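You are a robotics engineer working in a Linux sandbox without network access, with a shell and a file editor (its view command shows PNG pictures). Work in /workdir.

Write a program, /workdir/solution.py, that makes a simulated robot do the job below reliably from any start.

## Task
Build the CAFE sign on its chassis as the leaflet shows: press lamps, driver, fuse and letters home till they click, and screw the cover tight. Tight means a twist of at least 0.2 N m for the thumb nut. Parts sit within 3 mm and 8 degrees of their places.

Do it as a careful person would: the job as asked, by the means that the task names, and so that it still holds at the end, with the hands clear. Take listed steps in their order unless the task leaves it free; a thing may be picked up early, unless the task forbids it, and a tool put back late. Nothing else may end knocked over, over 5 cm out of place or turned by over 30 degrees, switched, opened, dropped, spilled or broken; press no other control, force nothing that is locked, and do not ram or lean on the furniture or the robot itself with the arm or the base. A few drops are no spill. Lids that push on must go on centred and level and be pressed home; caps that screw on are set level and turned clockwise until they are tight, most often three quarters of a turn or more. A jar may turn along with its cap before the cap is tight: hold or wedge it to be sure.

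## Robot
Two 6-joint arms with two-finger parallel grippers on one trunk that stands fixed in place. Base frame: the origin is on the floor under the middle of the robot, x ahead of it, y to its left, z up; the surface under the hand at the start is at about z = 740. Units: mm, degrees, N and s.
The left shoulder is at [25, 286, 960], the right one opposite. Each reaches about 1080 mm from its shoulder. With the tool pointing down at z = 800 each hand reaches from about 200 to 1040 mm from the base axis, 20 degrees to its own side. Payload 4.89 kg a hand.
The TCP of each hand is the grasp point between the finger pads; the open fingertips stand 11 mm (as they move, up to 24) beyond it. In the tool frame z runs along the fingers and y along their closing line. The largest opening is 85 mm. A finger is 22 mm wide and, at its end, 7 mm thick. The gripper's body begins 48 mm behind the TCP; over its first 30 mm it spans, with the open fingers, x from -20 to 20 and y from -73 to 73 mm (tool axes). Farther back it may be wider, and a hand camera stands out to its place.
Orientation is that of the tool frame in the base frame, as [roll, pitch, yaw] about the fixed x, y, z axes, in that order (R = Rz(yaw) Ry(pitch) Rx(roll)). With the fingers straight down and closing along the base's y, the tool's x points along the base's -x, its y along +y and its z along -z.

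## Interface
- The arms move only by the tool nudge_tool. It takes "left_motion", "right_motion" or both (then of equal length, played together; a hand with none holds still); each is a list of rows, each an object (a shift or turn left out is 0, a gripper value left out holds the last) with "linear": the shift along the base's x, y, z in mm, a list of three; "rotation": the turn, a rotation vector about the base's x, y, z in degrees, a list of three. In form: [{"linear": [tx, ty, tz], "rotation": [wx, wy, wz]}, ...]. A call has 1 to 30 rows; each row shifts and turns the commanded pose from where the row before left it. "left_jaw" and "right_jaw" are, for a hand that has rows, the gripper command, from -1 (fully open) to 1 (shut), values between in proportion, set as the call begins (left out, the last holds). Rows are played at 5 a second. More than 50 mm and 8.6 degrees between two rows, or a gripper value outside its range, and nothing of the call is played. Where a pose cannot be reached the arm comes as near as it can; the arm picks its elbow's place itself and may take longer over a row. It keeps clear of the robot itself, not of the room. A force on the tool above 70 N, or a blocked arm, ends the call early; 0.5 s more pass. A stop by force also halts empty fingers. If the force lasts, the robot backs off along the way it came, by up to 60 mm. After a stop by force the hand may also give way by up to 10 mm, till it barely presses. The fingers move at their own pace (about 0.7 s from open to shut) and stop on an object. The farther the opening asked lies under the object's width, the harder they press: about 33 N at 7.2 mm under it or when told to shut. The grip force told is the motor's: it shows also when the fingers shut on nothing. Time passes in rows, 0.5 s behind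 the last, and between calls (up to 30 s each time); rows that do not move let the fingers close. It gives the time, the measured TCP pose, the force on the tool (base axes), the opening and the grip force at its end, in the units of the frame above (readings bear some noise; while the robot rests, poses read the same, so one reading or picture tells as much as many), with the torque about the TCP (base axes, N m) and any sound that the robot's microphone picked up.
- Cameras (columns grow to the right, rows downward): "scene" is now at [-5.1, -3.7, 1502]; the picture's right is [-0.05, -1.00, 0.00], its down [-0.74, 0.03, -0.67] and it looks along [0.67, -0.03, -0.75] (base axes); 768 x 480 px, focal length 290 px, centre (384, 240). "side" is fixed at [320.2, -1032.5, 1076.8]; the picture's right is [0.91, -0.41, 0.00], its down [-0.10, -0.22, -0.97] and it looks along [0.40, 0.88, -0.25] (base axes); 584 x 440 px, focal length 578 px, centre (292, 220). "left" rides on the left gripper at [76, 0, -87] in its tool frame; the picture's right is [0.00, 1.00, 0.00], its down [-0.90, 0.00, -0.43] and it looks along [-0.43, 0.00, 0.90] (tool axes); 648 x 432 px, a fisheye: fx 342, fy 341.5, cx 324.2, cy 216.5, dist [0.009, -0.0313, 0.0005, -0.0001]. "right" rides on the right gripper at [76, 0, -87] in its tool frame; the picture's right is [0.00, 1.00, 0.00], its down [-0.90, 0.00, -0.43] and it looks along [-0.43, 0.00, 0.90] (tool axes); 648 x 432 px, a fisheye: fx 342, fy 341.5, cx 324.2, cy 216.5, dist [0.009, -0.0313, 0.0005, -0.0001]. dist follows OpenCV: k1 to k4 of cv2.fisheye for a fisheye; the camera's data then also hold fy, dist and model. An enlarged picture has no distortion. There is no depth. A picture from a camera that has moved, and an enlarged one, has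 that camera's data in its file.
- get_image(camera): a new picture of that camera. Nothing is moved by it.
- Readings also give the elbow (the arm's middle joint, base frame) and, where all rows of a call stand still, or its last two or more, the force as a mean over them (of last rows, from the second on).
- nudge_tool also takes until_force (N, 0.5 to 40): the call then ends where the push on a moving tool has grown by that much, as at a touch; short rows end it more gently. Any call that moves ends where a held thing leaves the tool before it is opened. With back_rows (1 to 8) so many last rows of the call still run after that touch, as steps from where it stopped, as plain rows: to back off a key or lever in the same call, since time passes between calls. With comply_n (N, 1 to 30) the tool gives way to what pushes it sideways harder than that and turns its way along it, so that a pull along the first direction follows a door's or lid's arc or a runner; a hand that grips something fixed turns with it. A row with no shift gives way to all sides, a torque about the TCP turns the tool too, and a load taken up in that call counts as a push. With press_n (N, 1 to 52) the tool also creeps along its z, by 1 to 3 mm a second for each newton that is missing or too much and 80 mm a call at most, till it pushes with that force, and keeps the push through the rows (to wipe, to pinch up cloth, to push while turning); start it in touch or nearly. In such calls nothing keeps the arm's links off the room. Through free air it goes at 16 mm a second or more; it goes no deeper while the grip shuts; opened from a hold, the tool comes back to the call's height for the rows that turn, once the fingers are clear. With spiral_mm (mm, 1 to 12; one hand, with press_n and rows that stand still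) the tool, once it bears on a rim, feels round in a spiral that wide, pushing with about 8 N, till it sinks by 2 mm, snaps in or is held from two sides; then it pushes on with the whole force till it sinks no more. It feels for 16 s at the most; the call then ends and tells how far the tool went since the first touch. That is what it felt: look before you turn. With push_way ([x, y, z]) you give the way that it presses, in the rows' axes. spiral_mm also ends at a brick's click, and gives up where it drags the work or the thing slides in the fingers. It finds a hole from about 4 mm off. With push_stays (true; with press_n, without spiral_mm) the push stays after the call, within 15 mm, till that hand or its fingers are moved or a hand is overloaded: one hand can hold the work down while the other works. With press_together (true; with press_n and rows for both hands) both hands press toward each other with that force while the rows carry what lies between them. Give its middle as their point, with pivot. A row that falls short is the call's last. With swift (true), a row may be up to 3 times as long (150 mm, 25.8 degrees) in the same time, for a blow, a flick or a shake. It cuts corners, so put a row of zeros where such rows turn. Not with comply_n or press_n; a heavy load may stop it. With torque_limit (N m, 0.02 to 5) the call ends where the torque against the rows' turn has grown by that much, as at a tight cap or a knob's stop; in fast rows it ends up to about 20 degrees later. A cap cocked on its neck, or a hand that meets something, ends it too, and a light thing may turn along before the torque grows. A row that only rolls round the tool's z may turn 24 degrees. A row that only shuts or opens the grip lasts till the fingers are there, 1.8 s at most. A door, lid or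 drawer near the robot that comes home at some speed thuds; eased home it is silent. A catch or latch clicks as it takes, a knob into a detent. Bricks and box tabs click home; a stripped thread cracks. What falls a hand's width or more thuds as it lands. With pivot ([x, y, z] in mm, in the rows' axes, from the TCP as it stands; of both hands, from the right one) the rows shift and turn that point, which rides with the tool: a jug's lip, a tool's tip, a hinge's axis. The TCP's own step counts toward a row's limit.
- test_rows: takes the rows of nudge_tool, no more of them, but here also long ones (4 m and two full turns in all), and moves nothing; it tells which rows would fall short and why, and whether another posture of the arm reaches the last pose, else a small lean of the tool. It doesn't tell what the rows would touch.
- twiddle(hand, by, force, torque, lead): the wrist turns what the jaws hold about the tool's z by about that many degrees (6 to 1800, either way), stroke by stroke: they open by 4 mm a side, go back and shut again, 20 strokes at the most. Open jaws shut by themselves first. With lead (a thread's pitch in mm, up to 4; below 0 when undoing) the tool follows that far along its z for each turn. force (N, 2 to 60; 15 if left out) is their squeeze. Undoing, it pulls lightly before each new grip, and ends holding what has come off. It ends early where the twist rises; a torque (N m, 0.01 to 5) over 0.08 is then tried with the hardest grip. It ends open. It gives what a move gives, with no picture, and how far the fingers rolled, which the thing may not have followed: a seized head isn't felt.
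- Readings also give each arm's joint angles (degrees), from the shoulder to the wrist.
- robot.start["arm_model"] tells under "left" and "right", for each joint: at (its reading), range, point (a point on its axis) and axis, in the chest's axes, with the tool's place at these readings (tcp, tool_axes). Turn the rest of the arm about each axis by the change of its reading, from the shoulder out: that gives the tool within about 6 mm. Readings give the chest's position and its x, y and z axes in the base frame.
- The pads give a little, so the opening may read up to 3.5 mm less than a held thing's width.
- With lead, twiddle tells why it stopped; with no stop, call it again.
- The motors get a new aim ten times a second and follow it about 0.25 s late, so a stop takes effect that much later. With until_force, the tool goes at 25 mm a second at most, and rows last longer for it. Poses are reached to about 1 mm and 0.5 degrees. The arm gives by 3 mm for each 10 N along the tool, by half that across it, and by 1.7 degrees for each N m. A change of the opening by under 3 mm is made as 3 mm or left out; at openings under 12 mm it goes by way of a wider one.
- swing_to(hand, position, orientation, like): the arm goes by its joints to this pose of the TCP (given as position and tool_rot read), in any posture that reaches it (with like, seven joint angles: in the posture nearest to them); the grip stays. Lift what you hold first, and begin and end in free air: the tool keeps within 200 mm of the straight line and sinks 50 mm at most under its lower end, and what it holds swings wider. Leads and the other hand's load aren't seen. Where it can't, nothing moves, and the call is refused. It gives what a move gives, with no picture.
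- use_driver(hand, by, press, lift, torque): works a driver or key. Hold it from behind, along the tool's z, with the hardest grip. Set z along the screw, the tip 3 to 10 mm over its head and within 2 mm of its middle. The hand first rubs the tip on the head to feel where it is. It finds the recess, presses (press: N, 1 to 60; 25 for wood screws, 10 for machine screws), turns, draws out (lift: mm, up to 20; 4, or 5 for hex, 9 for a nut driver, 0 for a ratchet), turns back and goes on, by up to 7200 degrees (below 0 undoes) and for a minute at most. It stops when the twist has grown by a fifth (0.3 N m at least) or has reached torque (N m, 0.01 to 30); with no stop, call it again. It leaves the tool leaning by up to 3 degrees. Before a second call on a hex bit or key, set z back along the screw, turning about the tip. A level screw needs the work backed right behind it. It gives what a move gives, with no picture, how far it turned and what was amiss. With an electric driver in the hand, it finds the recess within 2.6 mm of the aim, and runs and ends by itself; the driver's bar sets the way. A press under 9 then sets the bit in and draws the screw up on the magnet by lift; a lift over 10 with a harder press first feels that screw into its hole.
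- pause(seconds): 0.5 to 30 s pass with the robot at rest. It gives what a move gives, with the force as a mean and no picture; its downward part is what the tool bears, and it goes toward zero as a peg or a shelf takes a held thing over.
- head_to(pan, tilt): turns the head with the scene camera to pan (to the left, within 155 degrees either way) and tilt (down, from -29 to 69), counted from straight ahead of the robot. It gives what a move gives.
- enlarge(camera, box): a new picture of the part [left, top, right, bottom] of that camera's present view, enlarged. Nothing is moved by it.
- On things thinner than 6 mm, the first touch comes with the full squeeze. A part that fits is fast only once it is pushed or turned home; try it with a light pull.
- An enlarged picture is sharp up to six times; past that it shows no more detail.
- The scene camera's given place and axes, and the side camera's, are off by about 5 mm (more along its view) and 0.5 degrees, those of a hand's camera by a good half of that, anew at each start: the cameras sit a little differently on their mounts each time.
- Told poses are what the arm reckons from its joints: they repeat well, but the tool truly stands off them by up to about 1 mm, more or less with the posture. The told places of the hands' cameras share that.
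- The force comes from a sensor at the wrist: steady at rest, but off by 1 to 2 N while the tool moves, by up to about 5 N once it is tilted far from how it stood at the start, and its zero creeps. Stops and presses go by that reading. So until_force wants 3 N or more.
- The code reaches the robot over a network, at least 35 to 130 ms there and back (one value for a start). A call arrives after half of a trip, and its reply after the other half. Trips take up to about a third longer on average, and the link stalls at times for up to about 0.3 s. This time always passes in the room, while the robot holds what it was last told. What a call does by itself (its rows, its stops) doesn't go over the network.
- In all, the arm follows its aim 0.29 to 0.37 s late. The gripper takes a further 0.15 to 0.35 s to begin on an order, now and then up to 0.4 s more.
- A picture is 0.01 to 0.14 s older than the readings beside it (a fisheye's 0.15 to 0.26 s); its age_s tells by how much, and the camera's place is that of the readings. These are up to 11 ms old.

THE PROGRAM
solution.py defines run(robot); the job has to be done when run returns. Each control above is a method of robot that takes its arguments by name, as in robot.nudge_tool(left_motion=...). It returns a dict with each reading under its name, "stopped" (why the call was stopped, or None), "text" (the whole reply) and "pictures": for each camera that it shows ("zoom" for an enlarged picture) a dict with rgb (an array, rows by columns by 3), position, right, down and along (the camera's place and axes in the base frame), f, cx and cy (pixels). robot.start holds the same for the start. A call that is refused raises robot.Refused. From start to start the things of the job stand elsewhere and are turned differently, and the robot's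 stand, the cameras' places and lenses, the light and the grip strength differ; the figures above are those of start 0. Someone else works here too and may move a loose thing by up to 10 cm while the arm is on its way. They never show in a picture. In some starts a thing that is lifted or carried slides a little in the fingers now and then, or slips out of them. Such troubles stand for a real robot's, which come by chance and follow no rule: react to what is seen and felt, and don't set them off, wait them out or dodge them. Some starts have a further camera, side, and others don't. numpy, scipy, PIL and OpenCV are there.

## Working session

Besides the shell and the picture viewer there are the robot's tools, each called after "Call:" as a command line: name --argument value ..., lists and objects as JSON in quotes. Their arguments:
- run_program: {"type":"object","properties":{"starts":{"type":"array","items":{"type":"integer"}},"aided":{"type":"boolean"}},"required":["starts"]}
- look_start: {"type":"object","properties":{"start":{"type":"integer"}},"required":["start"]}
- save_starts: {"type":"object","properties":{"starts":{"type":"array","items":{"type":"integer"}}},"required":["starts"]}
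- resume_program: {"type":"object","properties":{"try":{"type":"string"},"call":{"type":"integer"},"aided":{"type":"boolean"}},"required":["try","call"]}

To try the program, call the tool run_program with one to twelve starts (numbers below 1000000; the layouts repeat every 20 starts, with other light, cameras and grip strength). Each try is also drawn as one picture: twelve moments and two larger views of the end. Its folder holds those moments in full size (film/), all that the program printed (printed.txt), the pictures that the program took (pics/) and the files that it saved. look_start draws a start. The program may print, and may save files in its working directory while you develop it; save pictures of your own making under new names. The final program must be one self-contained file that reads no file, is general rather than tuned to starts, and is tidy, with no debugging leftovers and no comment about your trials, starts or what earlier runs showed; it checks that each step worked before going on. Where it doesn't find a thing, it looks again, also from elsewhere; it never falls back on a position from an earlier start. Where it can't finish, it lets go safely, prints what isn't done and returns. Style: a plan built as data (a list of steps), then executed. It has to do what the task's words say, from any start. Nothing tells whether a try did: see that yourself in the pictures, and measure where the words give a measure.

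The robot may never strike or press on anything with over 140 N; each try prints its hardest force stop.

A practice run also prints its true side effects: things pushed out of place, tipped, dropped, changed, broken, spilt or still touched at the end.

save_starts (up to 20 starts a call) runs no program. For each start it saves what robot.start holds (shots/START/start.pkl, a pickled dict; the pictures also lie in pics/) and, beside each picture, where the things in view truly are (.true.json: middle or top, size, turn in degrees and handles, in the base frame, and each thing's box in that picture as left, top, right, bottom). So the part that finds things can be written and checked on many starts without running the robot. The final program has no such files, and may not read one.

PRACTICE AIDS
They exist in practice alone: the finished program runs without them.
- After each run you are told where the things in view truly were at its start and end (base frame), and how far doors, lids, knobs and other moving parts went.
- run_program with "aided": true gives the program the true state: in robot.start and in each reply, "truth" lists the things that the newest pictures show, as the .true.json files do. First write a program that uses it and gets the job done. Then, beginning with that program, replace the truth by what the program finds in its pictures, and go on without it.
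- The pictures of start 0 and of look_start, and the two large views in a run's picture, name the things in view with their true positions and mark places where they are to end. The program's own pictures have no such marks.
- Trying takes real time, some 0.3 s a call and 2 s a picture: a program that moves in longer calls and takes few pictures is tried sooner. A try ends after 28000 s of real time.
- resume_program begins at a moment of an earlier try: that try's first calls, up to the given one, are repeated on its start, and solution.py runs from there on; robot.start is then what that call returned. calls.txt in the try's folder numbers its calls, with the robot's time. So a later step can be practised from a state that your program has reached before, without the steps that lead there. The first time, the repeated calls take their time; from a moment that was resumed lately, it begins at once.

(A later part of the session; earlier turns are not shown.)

Call:
run_program --starts '[501,500,506,509,510,513,514,515]'

```text
start 501: the program ran to its end; ended at 1107 s after 484 calls; force stops 0; side effects: none; picture: runs/018_start501/film.png
truly, at the start (base frame, mm): sign chassis middle [824.0, -50.0, 772.0], turned 116.0 degrees; driver cover middle [675.0, 303.0, 754.0], turned 110.0 degrees; letter collar middle [771.0, 258.0, 754.0], turned -74.0 degrees; letter collar middle [921.0, 170.0, 754.0], turned -157.0 degrees; letter collar middle [767.0, 424.0, 754.0], turned -107.0 degrees; letter collar middle [904.0, 284.0, 754.0], turned -142.0 degrees; lamp module middle [766.0, 181.0, 748.0], turned 72.0 degrees; letter face middle [890.0, -415.0, 750.0], turned -114.0 degrees; lamp module middle [584.0, 47.0, 748.0], turned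 -75.0 degrees; letter face middle [663.0, -462.0, 750.0], turned 128.0 degrees; lamp module middle [650.0, -87.0, 748.0], turned 88.0 degrees; letter face middle [611.0, -195.0, 750.0], turned -42.0 degrees; lamp module middle [590.0, -125.0, 748.0], turned 6.0 degrees; letter face middle [778.0, -296.0, 750.0], turned 21.0 degrees; lamp driver middle [676.0, -356.0, 749.0], turned -107.0 degrees; fuse cartridge middle [597.0, -364.0, 751.0], turned 25.0 degrees
truly, at the end (base frame, mm): sign chassis middle [824.0, -49.0, 772.0], turned 116.0 degrees; driver cover middle [862.0, -31.0, 776.0], turned 116.0 degrees; letter collar middle [845.0, -160.0, 776.0], turned -154.0 degrees; letter collar middle [749.0, 33.0, 776.0], turned 117.0 degrees; letter collar middle [781.0, -31.0, 776.0], turned -153.0 degrees; letter collar middle [813.0, -95.0, 776.0], turned 116.0 degrees; lamp module middle [781.0, -31.0, 775.0], turned -64.0 degrees; letter face middle [845.0, -160.0, 794.0], turned 116.0 degrees; lamp module middle [813.0, -95.0, 775.0], turned 117.0 degrees; letter face middle [812.0, -95.0, 794.0], turned 116.0 degrees; lamp module middle [845.0, -160.0, 775.0], turned -64.0 degrees; letter face middle [780.0, -31.0, 794.0], turned 117.0 degrees; lamp module middle [749.0, 34.0, 775.0], turned -64.0 degrees; letter face middle [748.0, 33.0, 794.0], turned 117.0 degrees; lamp driver middle [868.0, -45.0, 772.0], turned 116.0 degrees; fuse cartridge middle [848.0, -5.0, 773.0], turned -39.0 degrees
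trouble: the fingers missed the letter C
trouble: 45 is not a number from 0.5 to 40
left []
1106.9 1798

start 500: the program ran to its end; ended at 808 s after 164 calls; force stops 0; side effects: none; picture: runs/018_start500/film.png
truly, at the start (base frame, mm): sign chassis middle [744.0, -122.0, 772.0], turned -92.0 degrees; driver cover middle [788.0, 132.0, 754.0], turned -64.0 degrees; letter collar middle [657.0, 307.0, 754.0], turned -15.0 degrees; letter collar middle [754.0, 369.0, 754.0], turned -148.0 degrees; letter collar middle [619.0, 208.0, 754.0], turned -118.0 degrees; letter collar middle [843.0, 258.0, 754.0], turned 18.0 degrees; lamp module middle [589.0, 18.0, 748.0], turned 128.0 degrees; letter face middle [814.0, -357.0, 750.0], turned -50.0 degrees; lamp module middle [618.0, -274.0, 748.0], turned 163.0 degrees; letter face middle [754.0, -588.0, 750.0], turned 8.0 degrees; lamp module middle [541.0, 194.0, 748.0], turned 112.0 degrees; letter face middle [724.0, -424.0, 750.0], turned -84.0 degrees; lamp module middle [671.0, -338.0, 748.0], turned 38.0 degrees; letter face middle [557.0, -134.0, 750.0], turned -34.0 degrees; lamp driver middle [664.0, 109.0, 749.0], turned -31.0 degrees; fuse cartridge middle [662.0, -433.0, 751.0], turned 66.0 degrees
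truly, at the end (base frame, mm): sign chassis middle [741.0, -121.0, 772.0], turned -91.0 degrees; driver cover middle [700.0, -120.0, 776.0], turned -91.0 degrees; letter collar middle [657.0, 307.0, 754.0], turned -15.0 degrees; letter collar middle [754.0, 369.0, 754.0], turned -148.0 degrees; letter collar middle [619.0, 208.0, 754.0], turned -118.0 degrees; letter collar middle [843.0, 258.0, 754.0], turned 18.0 degrees; lamp module middle [589.0, 18.0, 748.0], turned 128.0 degrees; letter face middle [814.0, -357.0, 750.0], turned -50.0 degrees; lamp module middle [618.0, -274.0, 748.0], turned 163.0 degrees; letter face middle [754.0, -588.0, 750.0], turned 8.0 degrees; lamp module middle [541.0, 194.0, 748.0], turned 112.0 degrees; letter face middle [724.0, -424.0, 750.0], turned -84.0 degrees; lamp module middle [671.0, -338.0, 748.0], turned 38.0 degrees; letter face middle [557.0, -134.0, 750.0], turned -34.0 degrees; lamp driver middle [664.0, 109.0, 749.0], turned -31.0 degrees; fuse cartridge middle [662.0, -433.0, 751.0], turned 66.0 degrees
trouble: the nut does not come tight on the cover
trouble: the fingers missed the nut
trouble: the part slipped out of the fingers
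left []
807.7 1235

start 506: the program ran to its end; ended at 74 s after 47 calls; force stops 0; side effects: none; picture: runs/018_start506/film.png
truly, at the start (base frame, mm): sign chassis middle [880.0, 15.0, 772.0], turned -82.0 degrees; driver cover middle [622.0, 363.0, 754.0], turned 87.0 degrees; letter collar middle [934.0, 514.0, 754.0], turned -78.0 degrees; letter collar middle [763.0, 431.0, 754.0], turned 71.0 degrees; letter collar middle [654.0, 95.0, 754.0], turned 89.0 degrees; letter collar middle [659.0, 190.0, 754.0], turned -108.0 degrees; lamp module middle [712.0, 300.0, 748.0], turned 30.0 degrees; letter face middle [892.0, -328.0, 750.0], turned -38.0 degrees; lamp module middle [748.0, -38.0, 748.0], turned 77.0 degrees; letter face middle [712.0, -161.0, 750.0], turned 85.0 degrees; lamp module middle [738.0, 118.0, 748.0], turned -169.0 degrees; letter face middle [741.0, -323.0, 750.0], turned 90.0 degrees; lamp module middle [687.0, -25.0, 748.0], turned -46.0 degrees; letter face middle [987.0, -241.0, 750.0], turned 85.0 degrees; lamp driver middle [702.0, -240.0, 749.0], turned 129.0 degrees; fuse cartridge middle [972.0, -376.0, 751.0], turned 41.0 degrees
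truly, at the end (base frame, mm): sign chassis middle [880.0, 15.0, 772.0], turned -82.0 degrees; driver cover middle [622.0, 363.0, 754.0], turned 87.0 degrees; letter collar middle [934.0, 514.0, 754.0], turned -78.0 degrees; letter collar middle [763.0, 431.0, 754.0], turned 71.0 degrees; letter collar middle [654.0, 95.0, 754.0], turned 89.0 degrees; letter collar middle [659.0, 190.0, 754.0], turned -108.0 degrees; lamp module middle [712.0, 300.0, 748.0], turned 30.0 degrees; letter face middle [892.0, -328.0, 750.0], turned -38.0 degrees; lamp module middle [748.0, -38.0, 748.0], turned 77.0 degrees; letter face middle [712.0, -161.0, 750.0], turned 85.0 degrees; lamp module middle [738.0, 118.0, 748.0], turned -169.0 degrees; letter face middle [741.0, -323.0, 750.0], turned 90.0 degrees; lamp module middle [687.0, -25.0, 748.0], turned -46.0 degrees; letter face middle [987.0, -241.0, 750.0], turned 85.0 degrees; lamp driver middle [702.0, -240.0, 749.0], turned 129.0 degrees; fuse cartridge middle [972.0, -376.0, 751.0], turned 41.0 degrees
trouble: no hand reaches the chassis
trouble: no hand reaches the chassis
trouble: no hand reaches the chassis
trouble: no hand reaches the chassis
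trouble: no hand reaches the chassis
trouble: no hand reaches the chassis
left ['lamp 1', 'lamp 2', 'lamp 3', 'lamp 4', 'driver', 'fuse', 'collar 1', 'collar 2', 'collar 3', 'collar 4', 'letter C', 'letter A', 'letter F', 'letter E', 'cover', 'nut 1', 'nut 2']
49.3 157

start 509: the program ran to its end; ended at 75 s after 47 calls; force stops 0; side effects: none; picture: runs/018_start509/film.png
truly, at the start (base frame, mm): sign chassis middle [881.0, 128.0, 772.0], turned 77.0 degrees; driver cover middle [743.0, 484.0, 754.0], turned -18.0 degrees; letter collar middle [894.0, 368.0, 754.0], turned 161.0 degrees; letter collar middle [687.0, 172.0, 754.0], turned 66.0 degrees; letter collar middle [1012.0, 442.0, 754.0], turned -104.0 degrees; letter collar middle [596.0, 296.0, 754.0], turned 160.0 degrees; lamp module middle [589.0, 195.0, 748.0], turned 101.0 degrees; letter face middle [872.0, -156.0, 750.0], turned -7.0 degrees; lamp module middle [766.0, 363.0, 748.0], turned 111.0 degrees; letter face middle [718.0, -14.0, 750.0], turned 11.0 degrees; lamp module middle [681.0, 56.0, 748.0], turned -96.0 degrees; letter face middle [613.0, -78.0, 750.0], turned 113.0 degrees; lamp module middle [735.0, 247.0, 748.0], turned -167.0 degrees; letter face middle [713.0, -140.0, 750.0], turned 154.0 degrees; lamp driver middle [735.0, 79.0, 749.0], turned 123.0 degrees; fuse cartridge middle [777.0, -177.0, 751.0], turned -38.0 degrees
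truly, at the end (base frame, mm): sign chassis middle [881.0, 128.0, 772.0], turned 77.0 degrees; driver cover middle [743.0, 484.0, 754.0], turned -18.0 degrees; letter collar middle [894.0, 368.0, 754.0], turned 161.0 degrees; letter collar middle [687.0, 172.0, 754.0], turned 66.0 degrees; letter collar middle [1012.0, 442.0, 754.0], turned -104.0 degrees; letter collar middle [596.0, 296.0, 754.0], turned 160.0 degrees; lamp module middle [589.0, 195.0, 748.0], turned 101.0 degrees; letter face middle [872.0, -156.0, 750.0], turned -7.0 degrees; lamp module middle [766.0, 363.0, 748.0], turned 111.0 degrees; letter face middle [718.0, -14.0, 750.0], turned 11.0 degrees; lamp module middle [681.0, 56.0, 748.0], turned -96.0 degrees; letter face middle [613.0, -78.0, 750.0], turned 113.0 degrees; lamp module middle [735.0, 247.0, 748.0], turned -167.0 degrees; letter face middle [713.0, -140.0, 750.0], turned 154.0 degrees; lamp driver middle [735.0, 79.0, 749.0], turned 123.0 degrees; fuse cartridge middle [777.0, -177.0, 751.0], turned -38.0 degrees
trouble: no hand reaches the chassis
trouble: no hand reaches the chassis
trouble: no hand reaches the chassis
trouble: no hand reaches the chassis
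trouble: no hand reaches the chassis
trouble: no hand reaches the chassis
left ['lamp 1', 'lamp 2', 'lamp 3', 'lamp 4', 'driver', 'fuse', 'collar 1', 'collar 2', 'collar 3', 'collar 4', 'letter C', 'letter A', 'letter F', 'letter E', 'cover', 'nut 1', 'nut 2']
50.7 158

start 510: the program ran to its end; ended at 1134 s after 499 calls; force stops 0; side effects: none; picture: runs/018_start510/film.png
truly, at the start (base frame, mm): sign chassis middle [745.0, 100.0, 772.0], turned -90.0 degrees; driver cover middle [699.0, 565.0, 754.0], turned 154.0 degrees; letter collar middle [871.0, 412.0, 754.0], turned -74.0 degrees; letter collar middle [767.0, 354.0, 754.0], turned -16.0 degrees; letter collar middle [593.0, 357.0, 754.0], turned -34.0 degrees; letter collar middle [891.0, 262.0, 754.0], turned -53.0 degrees; lamp module middle [819.0, 531.0, 748.0], turned -60.0 degrees; letter face middle [588.0, 27.0, 750.0], turned 81.0 degrees; lamp module middle [693.0, 299.0, 748.0], turned -85.0 degrees; letter face middle [935.0, -207.0, 750.0], turned 4.0 degrees; lamp module middle [795.0, 464.0, 748.0], turned -75.0 degrees; letter face middle [743.0, -244.0, 750.0], turned -165.0 degrees; lamp module middle [591.0, -76.0, 748.0], turned -82.0 degrees; letter face middle [919.0, 83.0, 750.0], turned 80.0 degrees; lamp driver middle [602.0, -263.0, 749.0], turned -14.0 degrees; fuse cartridge middle [620.0, -38.0, 751.0], turned -179.0 degrees
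truly, at the end (base frame, mm): sign chassis middle [744.0, 101.0, 772.0], turned -90.0 degrees; driver cover middle [703.0, 101.0, 776.0], turned 90.0 degrees; letter collar middle [776.0, 208.0, 776.0], turned 180.0 degrees; letter collar middle [776.0, 137.0, 776.0], turned -90.0 degrees; letter collar middle [775.0, -8.0, 776.0], turned -90.0 degrees; letter collar middle [775.0, 64.0, 776.0], turned 180.0 degrees; lamp module middle [776.0, 137.0, 775.0], turned -90.0 degrees; letter face middle [776.0, 209.0, 794.0], turned -90.0 degrees; lamp module middle [775.0, 65.0, 775.0], turned -90.0 degrees; letter face middle [775.0, 137.0, 794.0], turned -90.0 degrees; lamp module middle [775.0, -7.0, 775.0], turned -90.0 degrees; letter face middle [775.0, 65.0, 794.0], turned -90.0 degrees; lamp module middle [776.0, 209.0, 775.0], turned -90.0 degrees; letter face middle [775.0, -7.0, 794.0], turned -90.0 degrees; lamp driver middle [703.0, 117.0, 772.0], turned -90.0 degrees; fuse cartridge middle [703.0, 72.0, 773.0], turned -149.0 degrees
trouble: the fingers missed the collar
trouble: the part slipped out of the fingers
left []
1134.0 1891

start 513: the program ran to its end; ended at 1050 s after 460 calls; force stops 0; side effects: none; picture: runs/018_start513/film.png
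truly, at the start (base frame, mm): sign chassis middle [706.0, 79.0, 772.0], turned -72.0 degrees; driver cover middle [587.0, 506.0, 754.0], turned 92.0 degrees; letter collar middle [898.0, 521.0, 754.0], turned 53.0 degrees; letter collar middle [945.0, 371.0, 754.0], turned -95.0 degrees; letter collar middle [743.0, 482.0, 754.0], turned 123.0 degrees; letter collar middle [825.0, 334.0, 754.0], turned -157.0 degrees; lamp module middle [688.0, 285.0, 748.0], turned -163.0 degrees; letter face middle [868.0, -233.0, 750.0], turned 46.0 degrees; lamp module middle [660.0, 358.0, 748.0], turned -147.0 degrees; letter face middle [751.0, -209.0, 750.0], turned 127.0 degrees; lamp module middle [546.0, -158.0, 748.0], turned -106.0 degrees; letter face middle [640.0, -168.0, 750.0], turned -57.0 degrees; lamp module middle [606.0, 300.0, 748.0], turned -86.0 degrees; letter face middle [712.0, -317.0, 750.0], turned -25.0 degrees; lamp driver middle [590.0, -349.0, 749.0], turned 159.0 degrees; fuse cartridge middle [829.0, -361.0, 751.0], turned 177.0 degrees
truly, at the end (base frame, mm): sign chassis middle [704.0, 80.0, 772.0], turned -73.0 degrees; driver cover middle [665.0, 68.0, 776.0], turned -73.0 degrees; letter collar middle [745.0, 55.0, 776.0], turned -73.0 degrees; letter collar middle [766.0, -14.0, 776.0], turned -163.0 degrees; letter collar middle [702.0, 192.0, 776.0], turned 17.0 degrees; letter collar middle [723.0, 123.0, 776.0], turned 107.0 degrees; lamp module middle [723.0, 124.0, 775.0], turned 108.0 degrees; letter face middle [702.0, 192.0, 794.0], turned -73.0 degrees; lamp module middle [702.0, 192.0, 775.0], turned 108.0 degrees; letter face middle [723.0, 124.0, 794.0], turned -73.0 degrees; lamp module middle [745.0, 55.0, 775.0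], turned -72.0 degrees; letter face middle [744.0, 55.0, 794.0], turned -73.0 degrees; lamp module middle [766.0, -14.0, 775.0], turned -73.0 degrees; letter face middle [766.0, -14.0, 794.0], turned -73.0 degrees; lamp driver middle [660.0, 83.0, 772.0], turned -73.0 degrees; fuse cartridge middle [674.0, 40.0, 773.0], turned -76.0 degrees
trouble: no driver is in sight
trouble: no driver is in sight
left []
1050.2 1751

start 514: the program ran to its end; ended at 984 s after 445 calls; force stops 0; side effects: none; picture: runs/018_start514/film.png
truly, at the start (base frame, mm): sign chassis middle [795.0, 50.0, 772.0], turned -90.0 degrees; driver cover middle [679.0, 484.0, 754.0], turned -162.0 degrees; letter collar middle [876.0, 391.0, 754.0], turned -130.0 degrees; letter collar middle [634.0, 23.0, 754.0], turned -96.0 degrees; letter collar middle [876.0, 270.0, 754.0], turned 94.0 degrees; letter collar middle [784.0, 302.0, 754.0], turned -52.0 degrees; lamp module middle [957.0, 60.0, 748.0], turned 131.0 degrees; letter face middle [939.0, -65.0, 750.0], turned 165.0 degrees; lamp module middle [609.0, 177.0, 748.0], turned 157.0 degrees; letter face middle [688.0, -225.0, 750.0], turned 4.0 degrees; lamp module middle [635.0, -48.0, 748.0], turned 24.0 degrees; letter face middle [712.0, -391.0, 750.0], turned -46.0 degrees; lamp module middle [738.0, -289.0, 748.0], turned 118.0 degrees; letter face middle [961.0, -178.0, 750.0], turned 145.0 degrees; lamp driver middle [828.0, -172.0, 749.0], turned -93.0 degrees; fuse cartridge middle [925.0, -278.0, 751.0], turned 38.0 degrees
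truly, at the end (base frame, mm): sign chassis middle [794.0, 51.0, 772.0], turned -90.0 degrees; driver cover middle [753.0, 51.0, 776.0], turned 90.0 degrees; letter collar middle [825.0, -57.0, 776.0], turned 90.0 degrees; letter collar middle [825.0, 86.0, 776.0], turned 180.0 degrees; letter collar middle [825.0, 159.0, 776.0], turned 0.0 degrees; letter collar middle [825.0, 15.0, 776.0], turned 180.0 degrees; lamp module middle [825.0, -58.0, 775.0], turned -90.0 degrees; letter face middle [825.0, 158.0, 794.0], turned -90.0 degrees; lamp module middle [825.0, 159.0, 775.0], turned 90.0 degrees; letter face middle [825.0, 86.0, 794.0], turned -90.0 degrees; lamp module middle [825.0, 86.0, 775.0], turned -89.0 degrees; letter face middle [825.0, 14.0, 794.0], turned -91.0 degrees; lamp module middle [825.0, 14.0, 775.0], turned -90.0 degrees; letter face middle [825.0, -58.0, 794.0], turned -90.0 degrees; lamp driver middle [753.0, 67.0, 772.0], turned -90.0 degrees; fuse cartridge middle [753.0, 22.0, 773.0], turned 129.0 degrees
trouble: the fingers missed the letter C
left []
984.2 1668

start 515: the program ran to its end; ended at 1116 s after 518 calls; force stops 0; side effects: none; picture: runs/018_start515/film.png
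truly, at the start (base frame, mm): sign chassis middle [800.0, -51.0, 772.0], turned -84.0 degrees; driver cover middle [656.0, 167.0, 754.0], turned 93.0 degrees; letter collar middle [642.0, 384.0, 754.0], turned 133.0 degrees; letter collar middle [631.0, 6.0, 754.0], turned -147.0 degrees; letter collar middle [764.0, 222.0, 754.0], turned -144.0 degrees; letter collar middle [773.0, 378.0, 754.0], turned -153.0 degrees; lamp module middle [564.0, 227.0, 748.0], turned 82.0 degrees; letter face middle [631.0, -334.0, 750.0], turned 90.0 degrees; lamp module middle [554.0, -168.0, 748.0], turned 30.0 degrees; letter face middle [740.0, -350.0, 750.0], turned 153.0 degrees; lamp module middle [549.0, 86.0, 748.0], turned -90.0 degrees; letter face middle [855.0, -315.0, 750.0], turned -120.0 degrees; lamp module middle [655.0, -155.0, 748.0], turned -180.0 degrees; letter face middle [548.0, -328.0, 750.0], turned -154.0 degrees; lamp driver middle [543.0, 34.0, 749.0], turned -160.0 degrees; fuse cartridge middle [908.0, -414.0, 751.0], turned 156.0 degrees
truly, at the end (base frame, mm): sign chassis middle [799.0, -51.0, 772.0], turned -84.0 degrees; driver cover middle [758.0, -56.0, 776.0], turned 96.0 degrees; letter collar middle [826.0, -12.0, 776.0], turned 6.0 degrees; letter collar middle [833.0, -84.0, 776.0], turned -84.0 degrees; letter collar middle [841.0, -156.0, 776.0], turned -84.0 degrees; letter collar middle [819.0, 59.0, 776.0], turned 96.0 degrees; lamp module middle [833.0, -84.0, 775.0], turned 96.0 degrees; letter face middle [819.0, 59.0, 794.0], turned -84.0 degrees; lamp module middle [826.0, -12.0, 775.0], turned 96.0 degrees; letter face middle [826.0, -12.0, 794.0], turned -84.0 degrees; lamp module middle [819.0, 59.0, 775.0], turned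 -84.0 degrees; letter face middle [833.0, -84.0, 794.0], turned -84.0 degrees; lamp module middle [841.0, -155.0, 775.0], turned -84.0 degrees; letter face middle [840.0, -155.0, 794.0], turned -84.0 degrees; lamp driver middle [756.0, -39.0, 772.0], turned -84.0 degrees; fuse cartridge middle [761.0, -84.0, 773.0], turned -108.0 degrees
trouble: the fingers missed the lamp
trouble: the collar is gone from its place
trouble: the fingers met something on their way to the collar
left []
1116.2 1828
```

```bash
cd /workdir; cat > seg.sh <<'E'
# seg.sh run from to [width]: log lines of those calls
awk -F'[][ ]' -v a=$2 -v b=$3 '$2>=a && $2<=b' runs/$1/log.txt | sed 's/ [0-9]*s [0-9]*r\]/]/; s/  */ /g; s/stopped in row.*/STOP/; s/ T \[[^]]*\]//' | cut -c1-${4:-190}
E
grep -h TROUBLE runs/018_start501/log.txt runs/018_start513/log.txt runs/018_start515/log.txt runs/018_start500/log.txt | cut -c1-100; c=$(grep "45 is not" runs/018_start501/log.txt | awk -F'[][ ]' '{print $2}'); sh seg.sh 018_start501 $((c-14)) $((c+1))
```

```text
[272 446s 738r] TROUBLE the fingers missed the letter C
[354 568s 979r] TROUBLE 45 is not a number from 0.5 to 40
[105 145s 283r] TROUBLE no driver is in sight
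[110 149s 295r] TROUBLE no driver is in sight
[81 120s 217r] TROUBLE the fingers missed the lamp
[238 341s 621r] TROUBLE the collar is gone from its place
[249 357s 645r] TROUBLE the fingers met something on their way to the collar
[72 473s 729r] TROUBLE the nut does not come tight on the cover
[89 505s 776r] TROUBLE the fingers missed the nut
[120 568s 880r] TROUBLE the part slipped out of the fingers
[340] . r 1 [-0.2, -0.1, -2.1] {} -> [781.1, -30.5, 825.8] [179.8, -0.9, -64.3] F [1.1, -0.2, -0.1] w 54.0 
[341] . r 9 [-0.1, -0.5, -12.7] {'force': 3.5} -> [781.4, -31.8, 818.2] [179.8, -0.9, -63.8] F [0.8, -0.4, 0.9] w 54.0 STOP
[341] touched at [-0.96, -0.02, 3.62, 0.19, 0.08, -0.14]
[342] . r 15 [0.0, 0.0, -14.0] {'force': 28} -> [781.2, -30.8, 814.8] [-179.8, -1.5, -63.7] F [-3.6, -0.3, 18.6] w 54.0 
[343] . r 1 [0.0, 0.0, 5.3] {} -> [781.4, -31.0, 815.0] [-180.0, -1.3, -63.8] F [-2.2, -0.1, 9.8] w 54.0 
[344] . r 1 [0.0, 0.0, 2.7] {} -> [781.2, -31.3, 815.2] [-179.9, -1.1, -63.7] F [1.2, 0.6, 5.9] w 54.0 
[345] . r 1 [0.0, 0.0, 1.5] {} -> [781.6, -31.3, 815.5] [179.9, -1.0, -63.8] F [0.1, -0.4, 3.2] w 54.0 
[345] pushed to [-0.65, -0.49, 0.92, 0.19, 0.18, -0.24] False
[346] . r 12 [0.0, 0.0, -11.9] {'force': 30} -> [781.4, -31.0, 814.7] [-179.7, -1.4, -63.8] F [-3.1, -0.6, 24.3] w 54.0 
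[347] . r 1 [0.0, 0.0, 7.0] {} -> [781.4, -31.0, 814.8] [-179.8, -1.4, -63.8] F [0.4, 0.8, 11.6] w 54.0 
[348] . r 1 [0.0, 0.0, 3.2] {} -> [781.6, -31.2, 815.1] [-179.9, -1.1, -63.7] F [-0.7, 1.1, 6.5] w 54.0 
[349] . r 1 [0.0, 0.0, 1.7] {} -> [781.1, -31.2, 815.3] [-180.0, -1.0, -63.8] F [1.4, -0.7, 3.1] w 54.0 
[349] pressed 30 0.72 False
[350] . r 15 [0.0, 0.0, -14.1] {'force': 38} -> [781.4, -30.9, 814.6] [-179.8, -1.3, -63.8] F [-6.1, -1.5, 26.5] w 54.0 
[351] . r 1 [0.0, 0.0, 7.7] {} -> [781.3, -30.9, 814.8] [-179.8, -1.3, -63.8] F [0.2, 0.8, 13.6] w 54.0 
[352] . r 1 [0.0, 0.0, 3.8] {} -> [781.5, -31.0, 815.0] [-180.0, -1.1, -63.7] F [-0.6, 0.9, 6.8] w 54.0 
[353] . r 1 [0.0, 0.0, 1.8] {} -> [781.1, -31.6, 815.4] [179.9, -1.0, -63.8] F [-0.4, -0.4, 3.1] w 54.0 
[353] pressed 38 0.82 False
[354] TROUBLE 45 is not a number from 0.5 to 40
[355] . r 2 [0.0, 0.0, 31.1] {} -> [781.0, -31.7, 844.8] [179.8, -0.9, -63.8] F [0.7, -0.5, -1.3] w 54.0 
```

```bash
cd /workdir && sh seg.sh 018_start500 48 66 230 | grep -v "fit \|hover" | tail -14; echo; grep -h survey runs/018_start513/log.txt | sed 's/.*wall//' | cut -c1-700 | head -3
```

```text
[53] . r 6 [-0.2, 0.9, -26.2] {'force': 5.0} -> [631.0, -170.7, 767.1] [179.9, -0.4, -170.7] F [0.1, 1.3, -0.2] w 39.2 
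[54] . r 1 [0.0, 0.0, 0.0] {'t_jaw': 1.0} -> [631.0, -170.7, 767.2] [179.9, -0.4, -170.7] F [0.5, 0.9, -0.2] w 26.0 
[56] . r 3 [0.0, 0.0, 76.0] {} -> [630.4, -169.9, 842.7] [179.9, -0.4, -170.7] F [0.2, 1.1, -0.4] w 26.0 
[57] . r 3 [76.0, 101.4, 0.4] {} -> [706.4, -69.8, 844.0] [179.8, 0.0, -151.5] F [0.3, 0.5, -0.3] w 26.0 
[58] (aside) [0.02, 0.4, -0.04, 0.01, 0.01, -0.01]
[60] (aside) [-0.13, -0.07, 0.07, 0.06, -0.05, -0.01]
[61] . r 2 [-0.8, 2.1, -7.8] {} -> [706.1, -66.5, 835.6] [-179.6, 0.2, -152.4] F [0.1, 1.5, -0.4] w 26.0 
[62] . r 1 [-0.5, -1.2, 0.6] {} -> [705.3, -67.6, 836.2] [-179.9, -0.2, -152.4] F [0.5, 0.8, 0.0] w 26.0 
[63] . r 14 [0.3, -0.1, -20.5] {'force': 3.5} -> [705.3, -67.9, 822.2] [-179.9, -0.2, -152.4] F [-0.2, 0.5, 1.1] w 26.0 STOP
[63] touched at [-0.41, -0.03, 5.04, 0.02, 0.0, 0.06]
[64] . r 10 [0.0, 0.0, -9.4] {'force': 8} -> [705.3, -67.9, 822.2] [-179.9, -0.2, -152.4] F [-0.2, 0.4, 1.3] w 26.0 STOP
[64] pushed to [-0.41, -0.03, 5.04, 0.02, 0.0, 0.06] False
[65] . r 4 [0, 0, 0] {'ess_n': 6} -> [705.3, -69.3, 822.0] [-179.9, -0.3, 147.4] F [-1.4, -3.2, 4.9] w 26.0 
[66] . r 1 [0.0, 0.0, 0.0] {} -> [703.9, -68.3, 819.3] [179.7, -0.7, 48.1] F [0.2, 0.8, 0.1] w 38.7 {'fingers rolled': 1000.0, 'strokes': 7}

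 752.0 [[944.71, 57.0, 740.0, -8.13, 22.0, -0.0]] [('cover', 584, 495, 92, 0.83), ('letter C', 868, -235, 48, 0.8), ('letter A', 751, -211, 127, 0.75), ('letter F', 641, -171, -57, 0.77), ('letter E', 714, -320, -25, 0.72), ('collar', 737, 472, 32, 0.81), ('collar', 889, 510, 51, 0.8), ('collar', 820, 327, 22, 0.79), ('collar', 938, 363, -2, 0.74), ('lamp', 657, 350, 33, 0.77), ('lamp', 685, 278, 17, 0.76), ('lamp', 548, -161, 74, 0.73), ('lamp', 604, 293, 96, 0.72), ('nut', 561, -43, 10, 0.72), ('nut', 639, -259, 1, 0.67), ('fuse', 831, -363, 0, 0.8)]
 758.0 [[946.08, 60.0, 740.0, -8.57, 22.0, 0.0]] [('cover', 588, 501, 92, 0.84), ('letter C', 867, -232, 47, 0.8), ('letter A', 751, -207, 127, 0.76), ('letter F', 641, -166, -58, 0.76), ('letter E', 713, -316, -26, 0.73), ('collar', 742, 476, 32, 0.82), ('collar', 894, 513, 50, 0.8), ('collar', 823, 330, 22, 0.8), ('collar', 941, 366, -2, 0.75), ('lamp', 688, 283, 17, 0.76), ('lamp', 660, 355, 34, 0.76), ('lamp', 548, -156, 74, 0.73), ('lamp', 607, 298, 95, 0.73), ('nut', 562, -38, 10, 0.72), ('nut', 639, -253, 1, 0.68), ('fuse', 828, -360, 0, 0.81)]
 758.0 [[946.11, 60.0, 740.0, -8.55, 22.0, 0.0]] [('cover', 588, 501, 92, 0.85), ('letter C', 867, -232, 47, 0.8), ('letter A', 751, -207, 127, 0.76), ('letter F', 641, -166, -57, 0.76), ('letter E', 713, -316, -26, 0.74), ('collar', 741, 476, 32, 0.81), ('collar', 894, 513, 50, 0.81), ('collar', 823, 330, 22, 0.8), ('collar', 941, 366, -2, 0.76), ('nut', 562, -38, 10, 0.72), ('nut', 639, -253, 1, 0.69), ('fuse', 829, -359, 0, 0.8)]
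```

```bash
cd /workdir; ls; cat build.sh; wc -l src/*.py devsrc/*.py
```

```text
__pycache__
an.py
build.sh
core.py
dd.py
dev.py
devsrc
dv.py
he0.pkl
lay.py
lg.sh
lock
mont.py
parts.pkl
pic.py
pics
rl.sh
runs
seg.sh
shots
solution.py
src
src_bak5
src_bak6
start0
t1.py
t10.py
t11.py
t12.py
t13.py
t14.py
t15.py
t16.py
t17.py
t18.py
t19.py
t2.py
t20.py
t21.py
t22.py
t23.py
t24.py
t25.py
t26.py
t27.py
t28.py
t29.py
t3.py
t4.py
t5.py
t6.py
t7.py
t8.py
t9.py
touches.py
tri.py
v
cd /workdir; cat src/*.py devsrc/log.py > core.py
[ -n "$1" ] && cat core.py devsrc/$1.py > solution.py
rm -rf lock/*
true
   146 src/10_geometry.py
   184 src/20_models.py
   181 src/30_vision.py
   230 src/35_search.py
   118 src/37_fallen.py
   206 src/40_arms.py
   281 src/50_planning.py
   412 src/60_job.py
    18 src/90_plan.py
    48 devsrc/drops.py
     7 devsrc/full.py
    31 devsrc/inject.py
    76 devsrc/log.py
    20 devsrc/run1.py
    15 devsrc/undo.py
  1973 total
```

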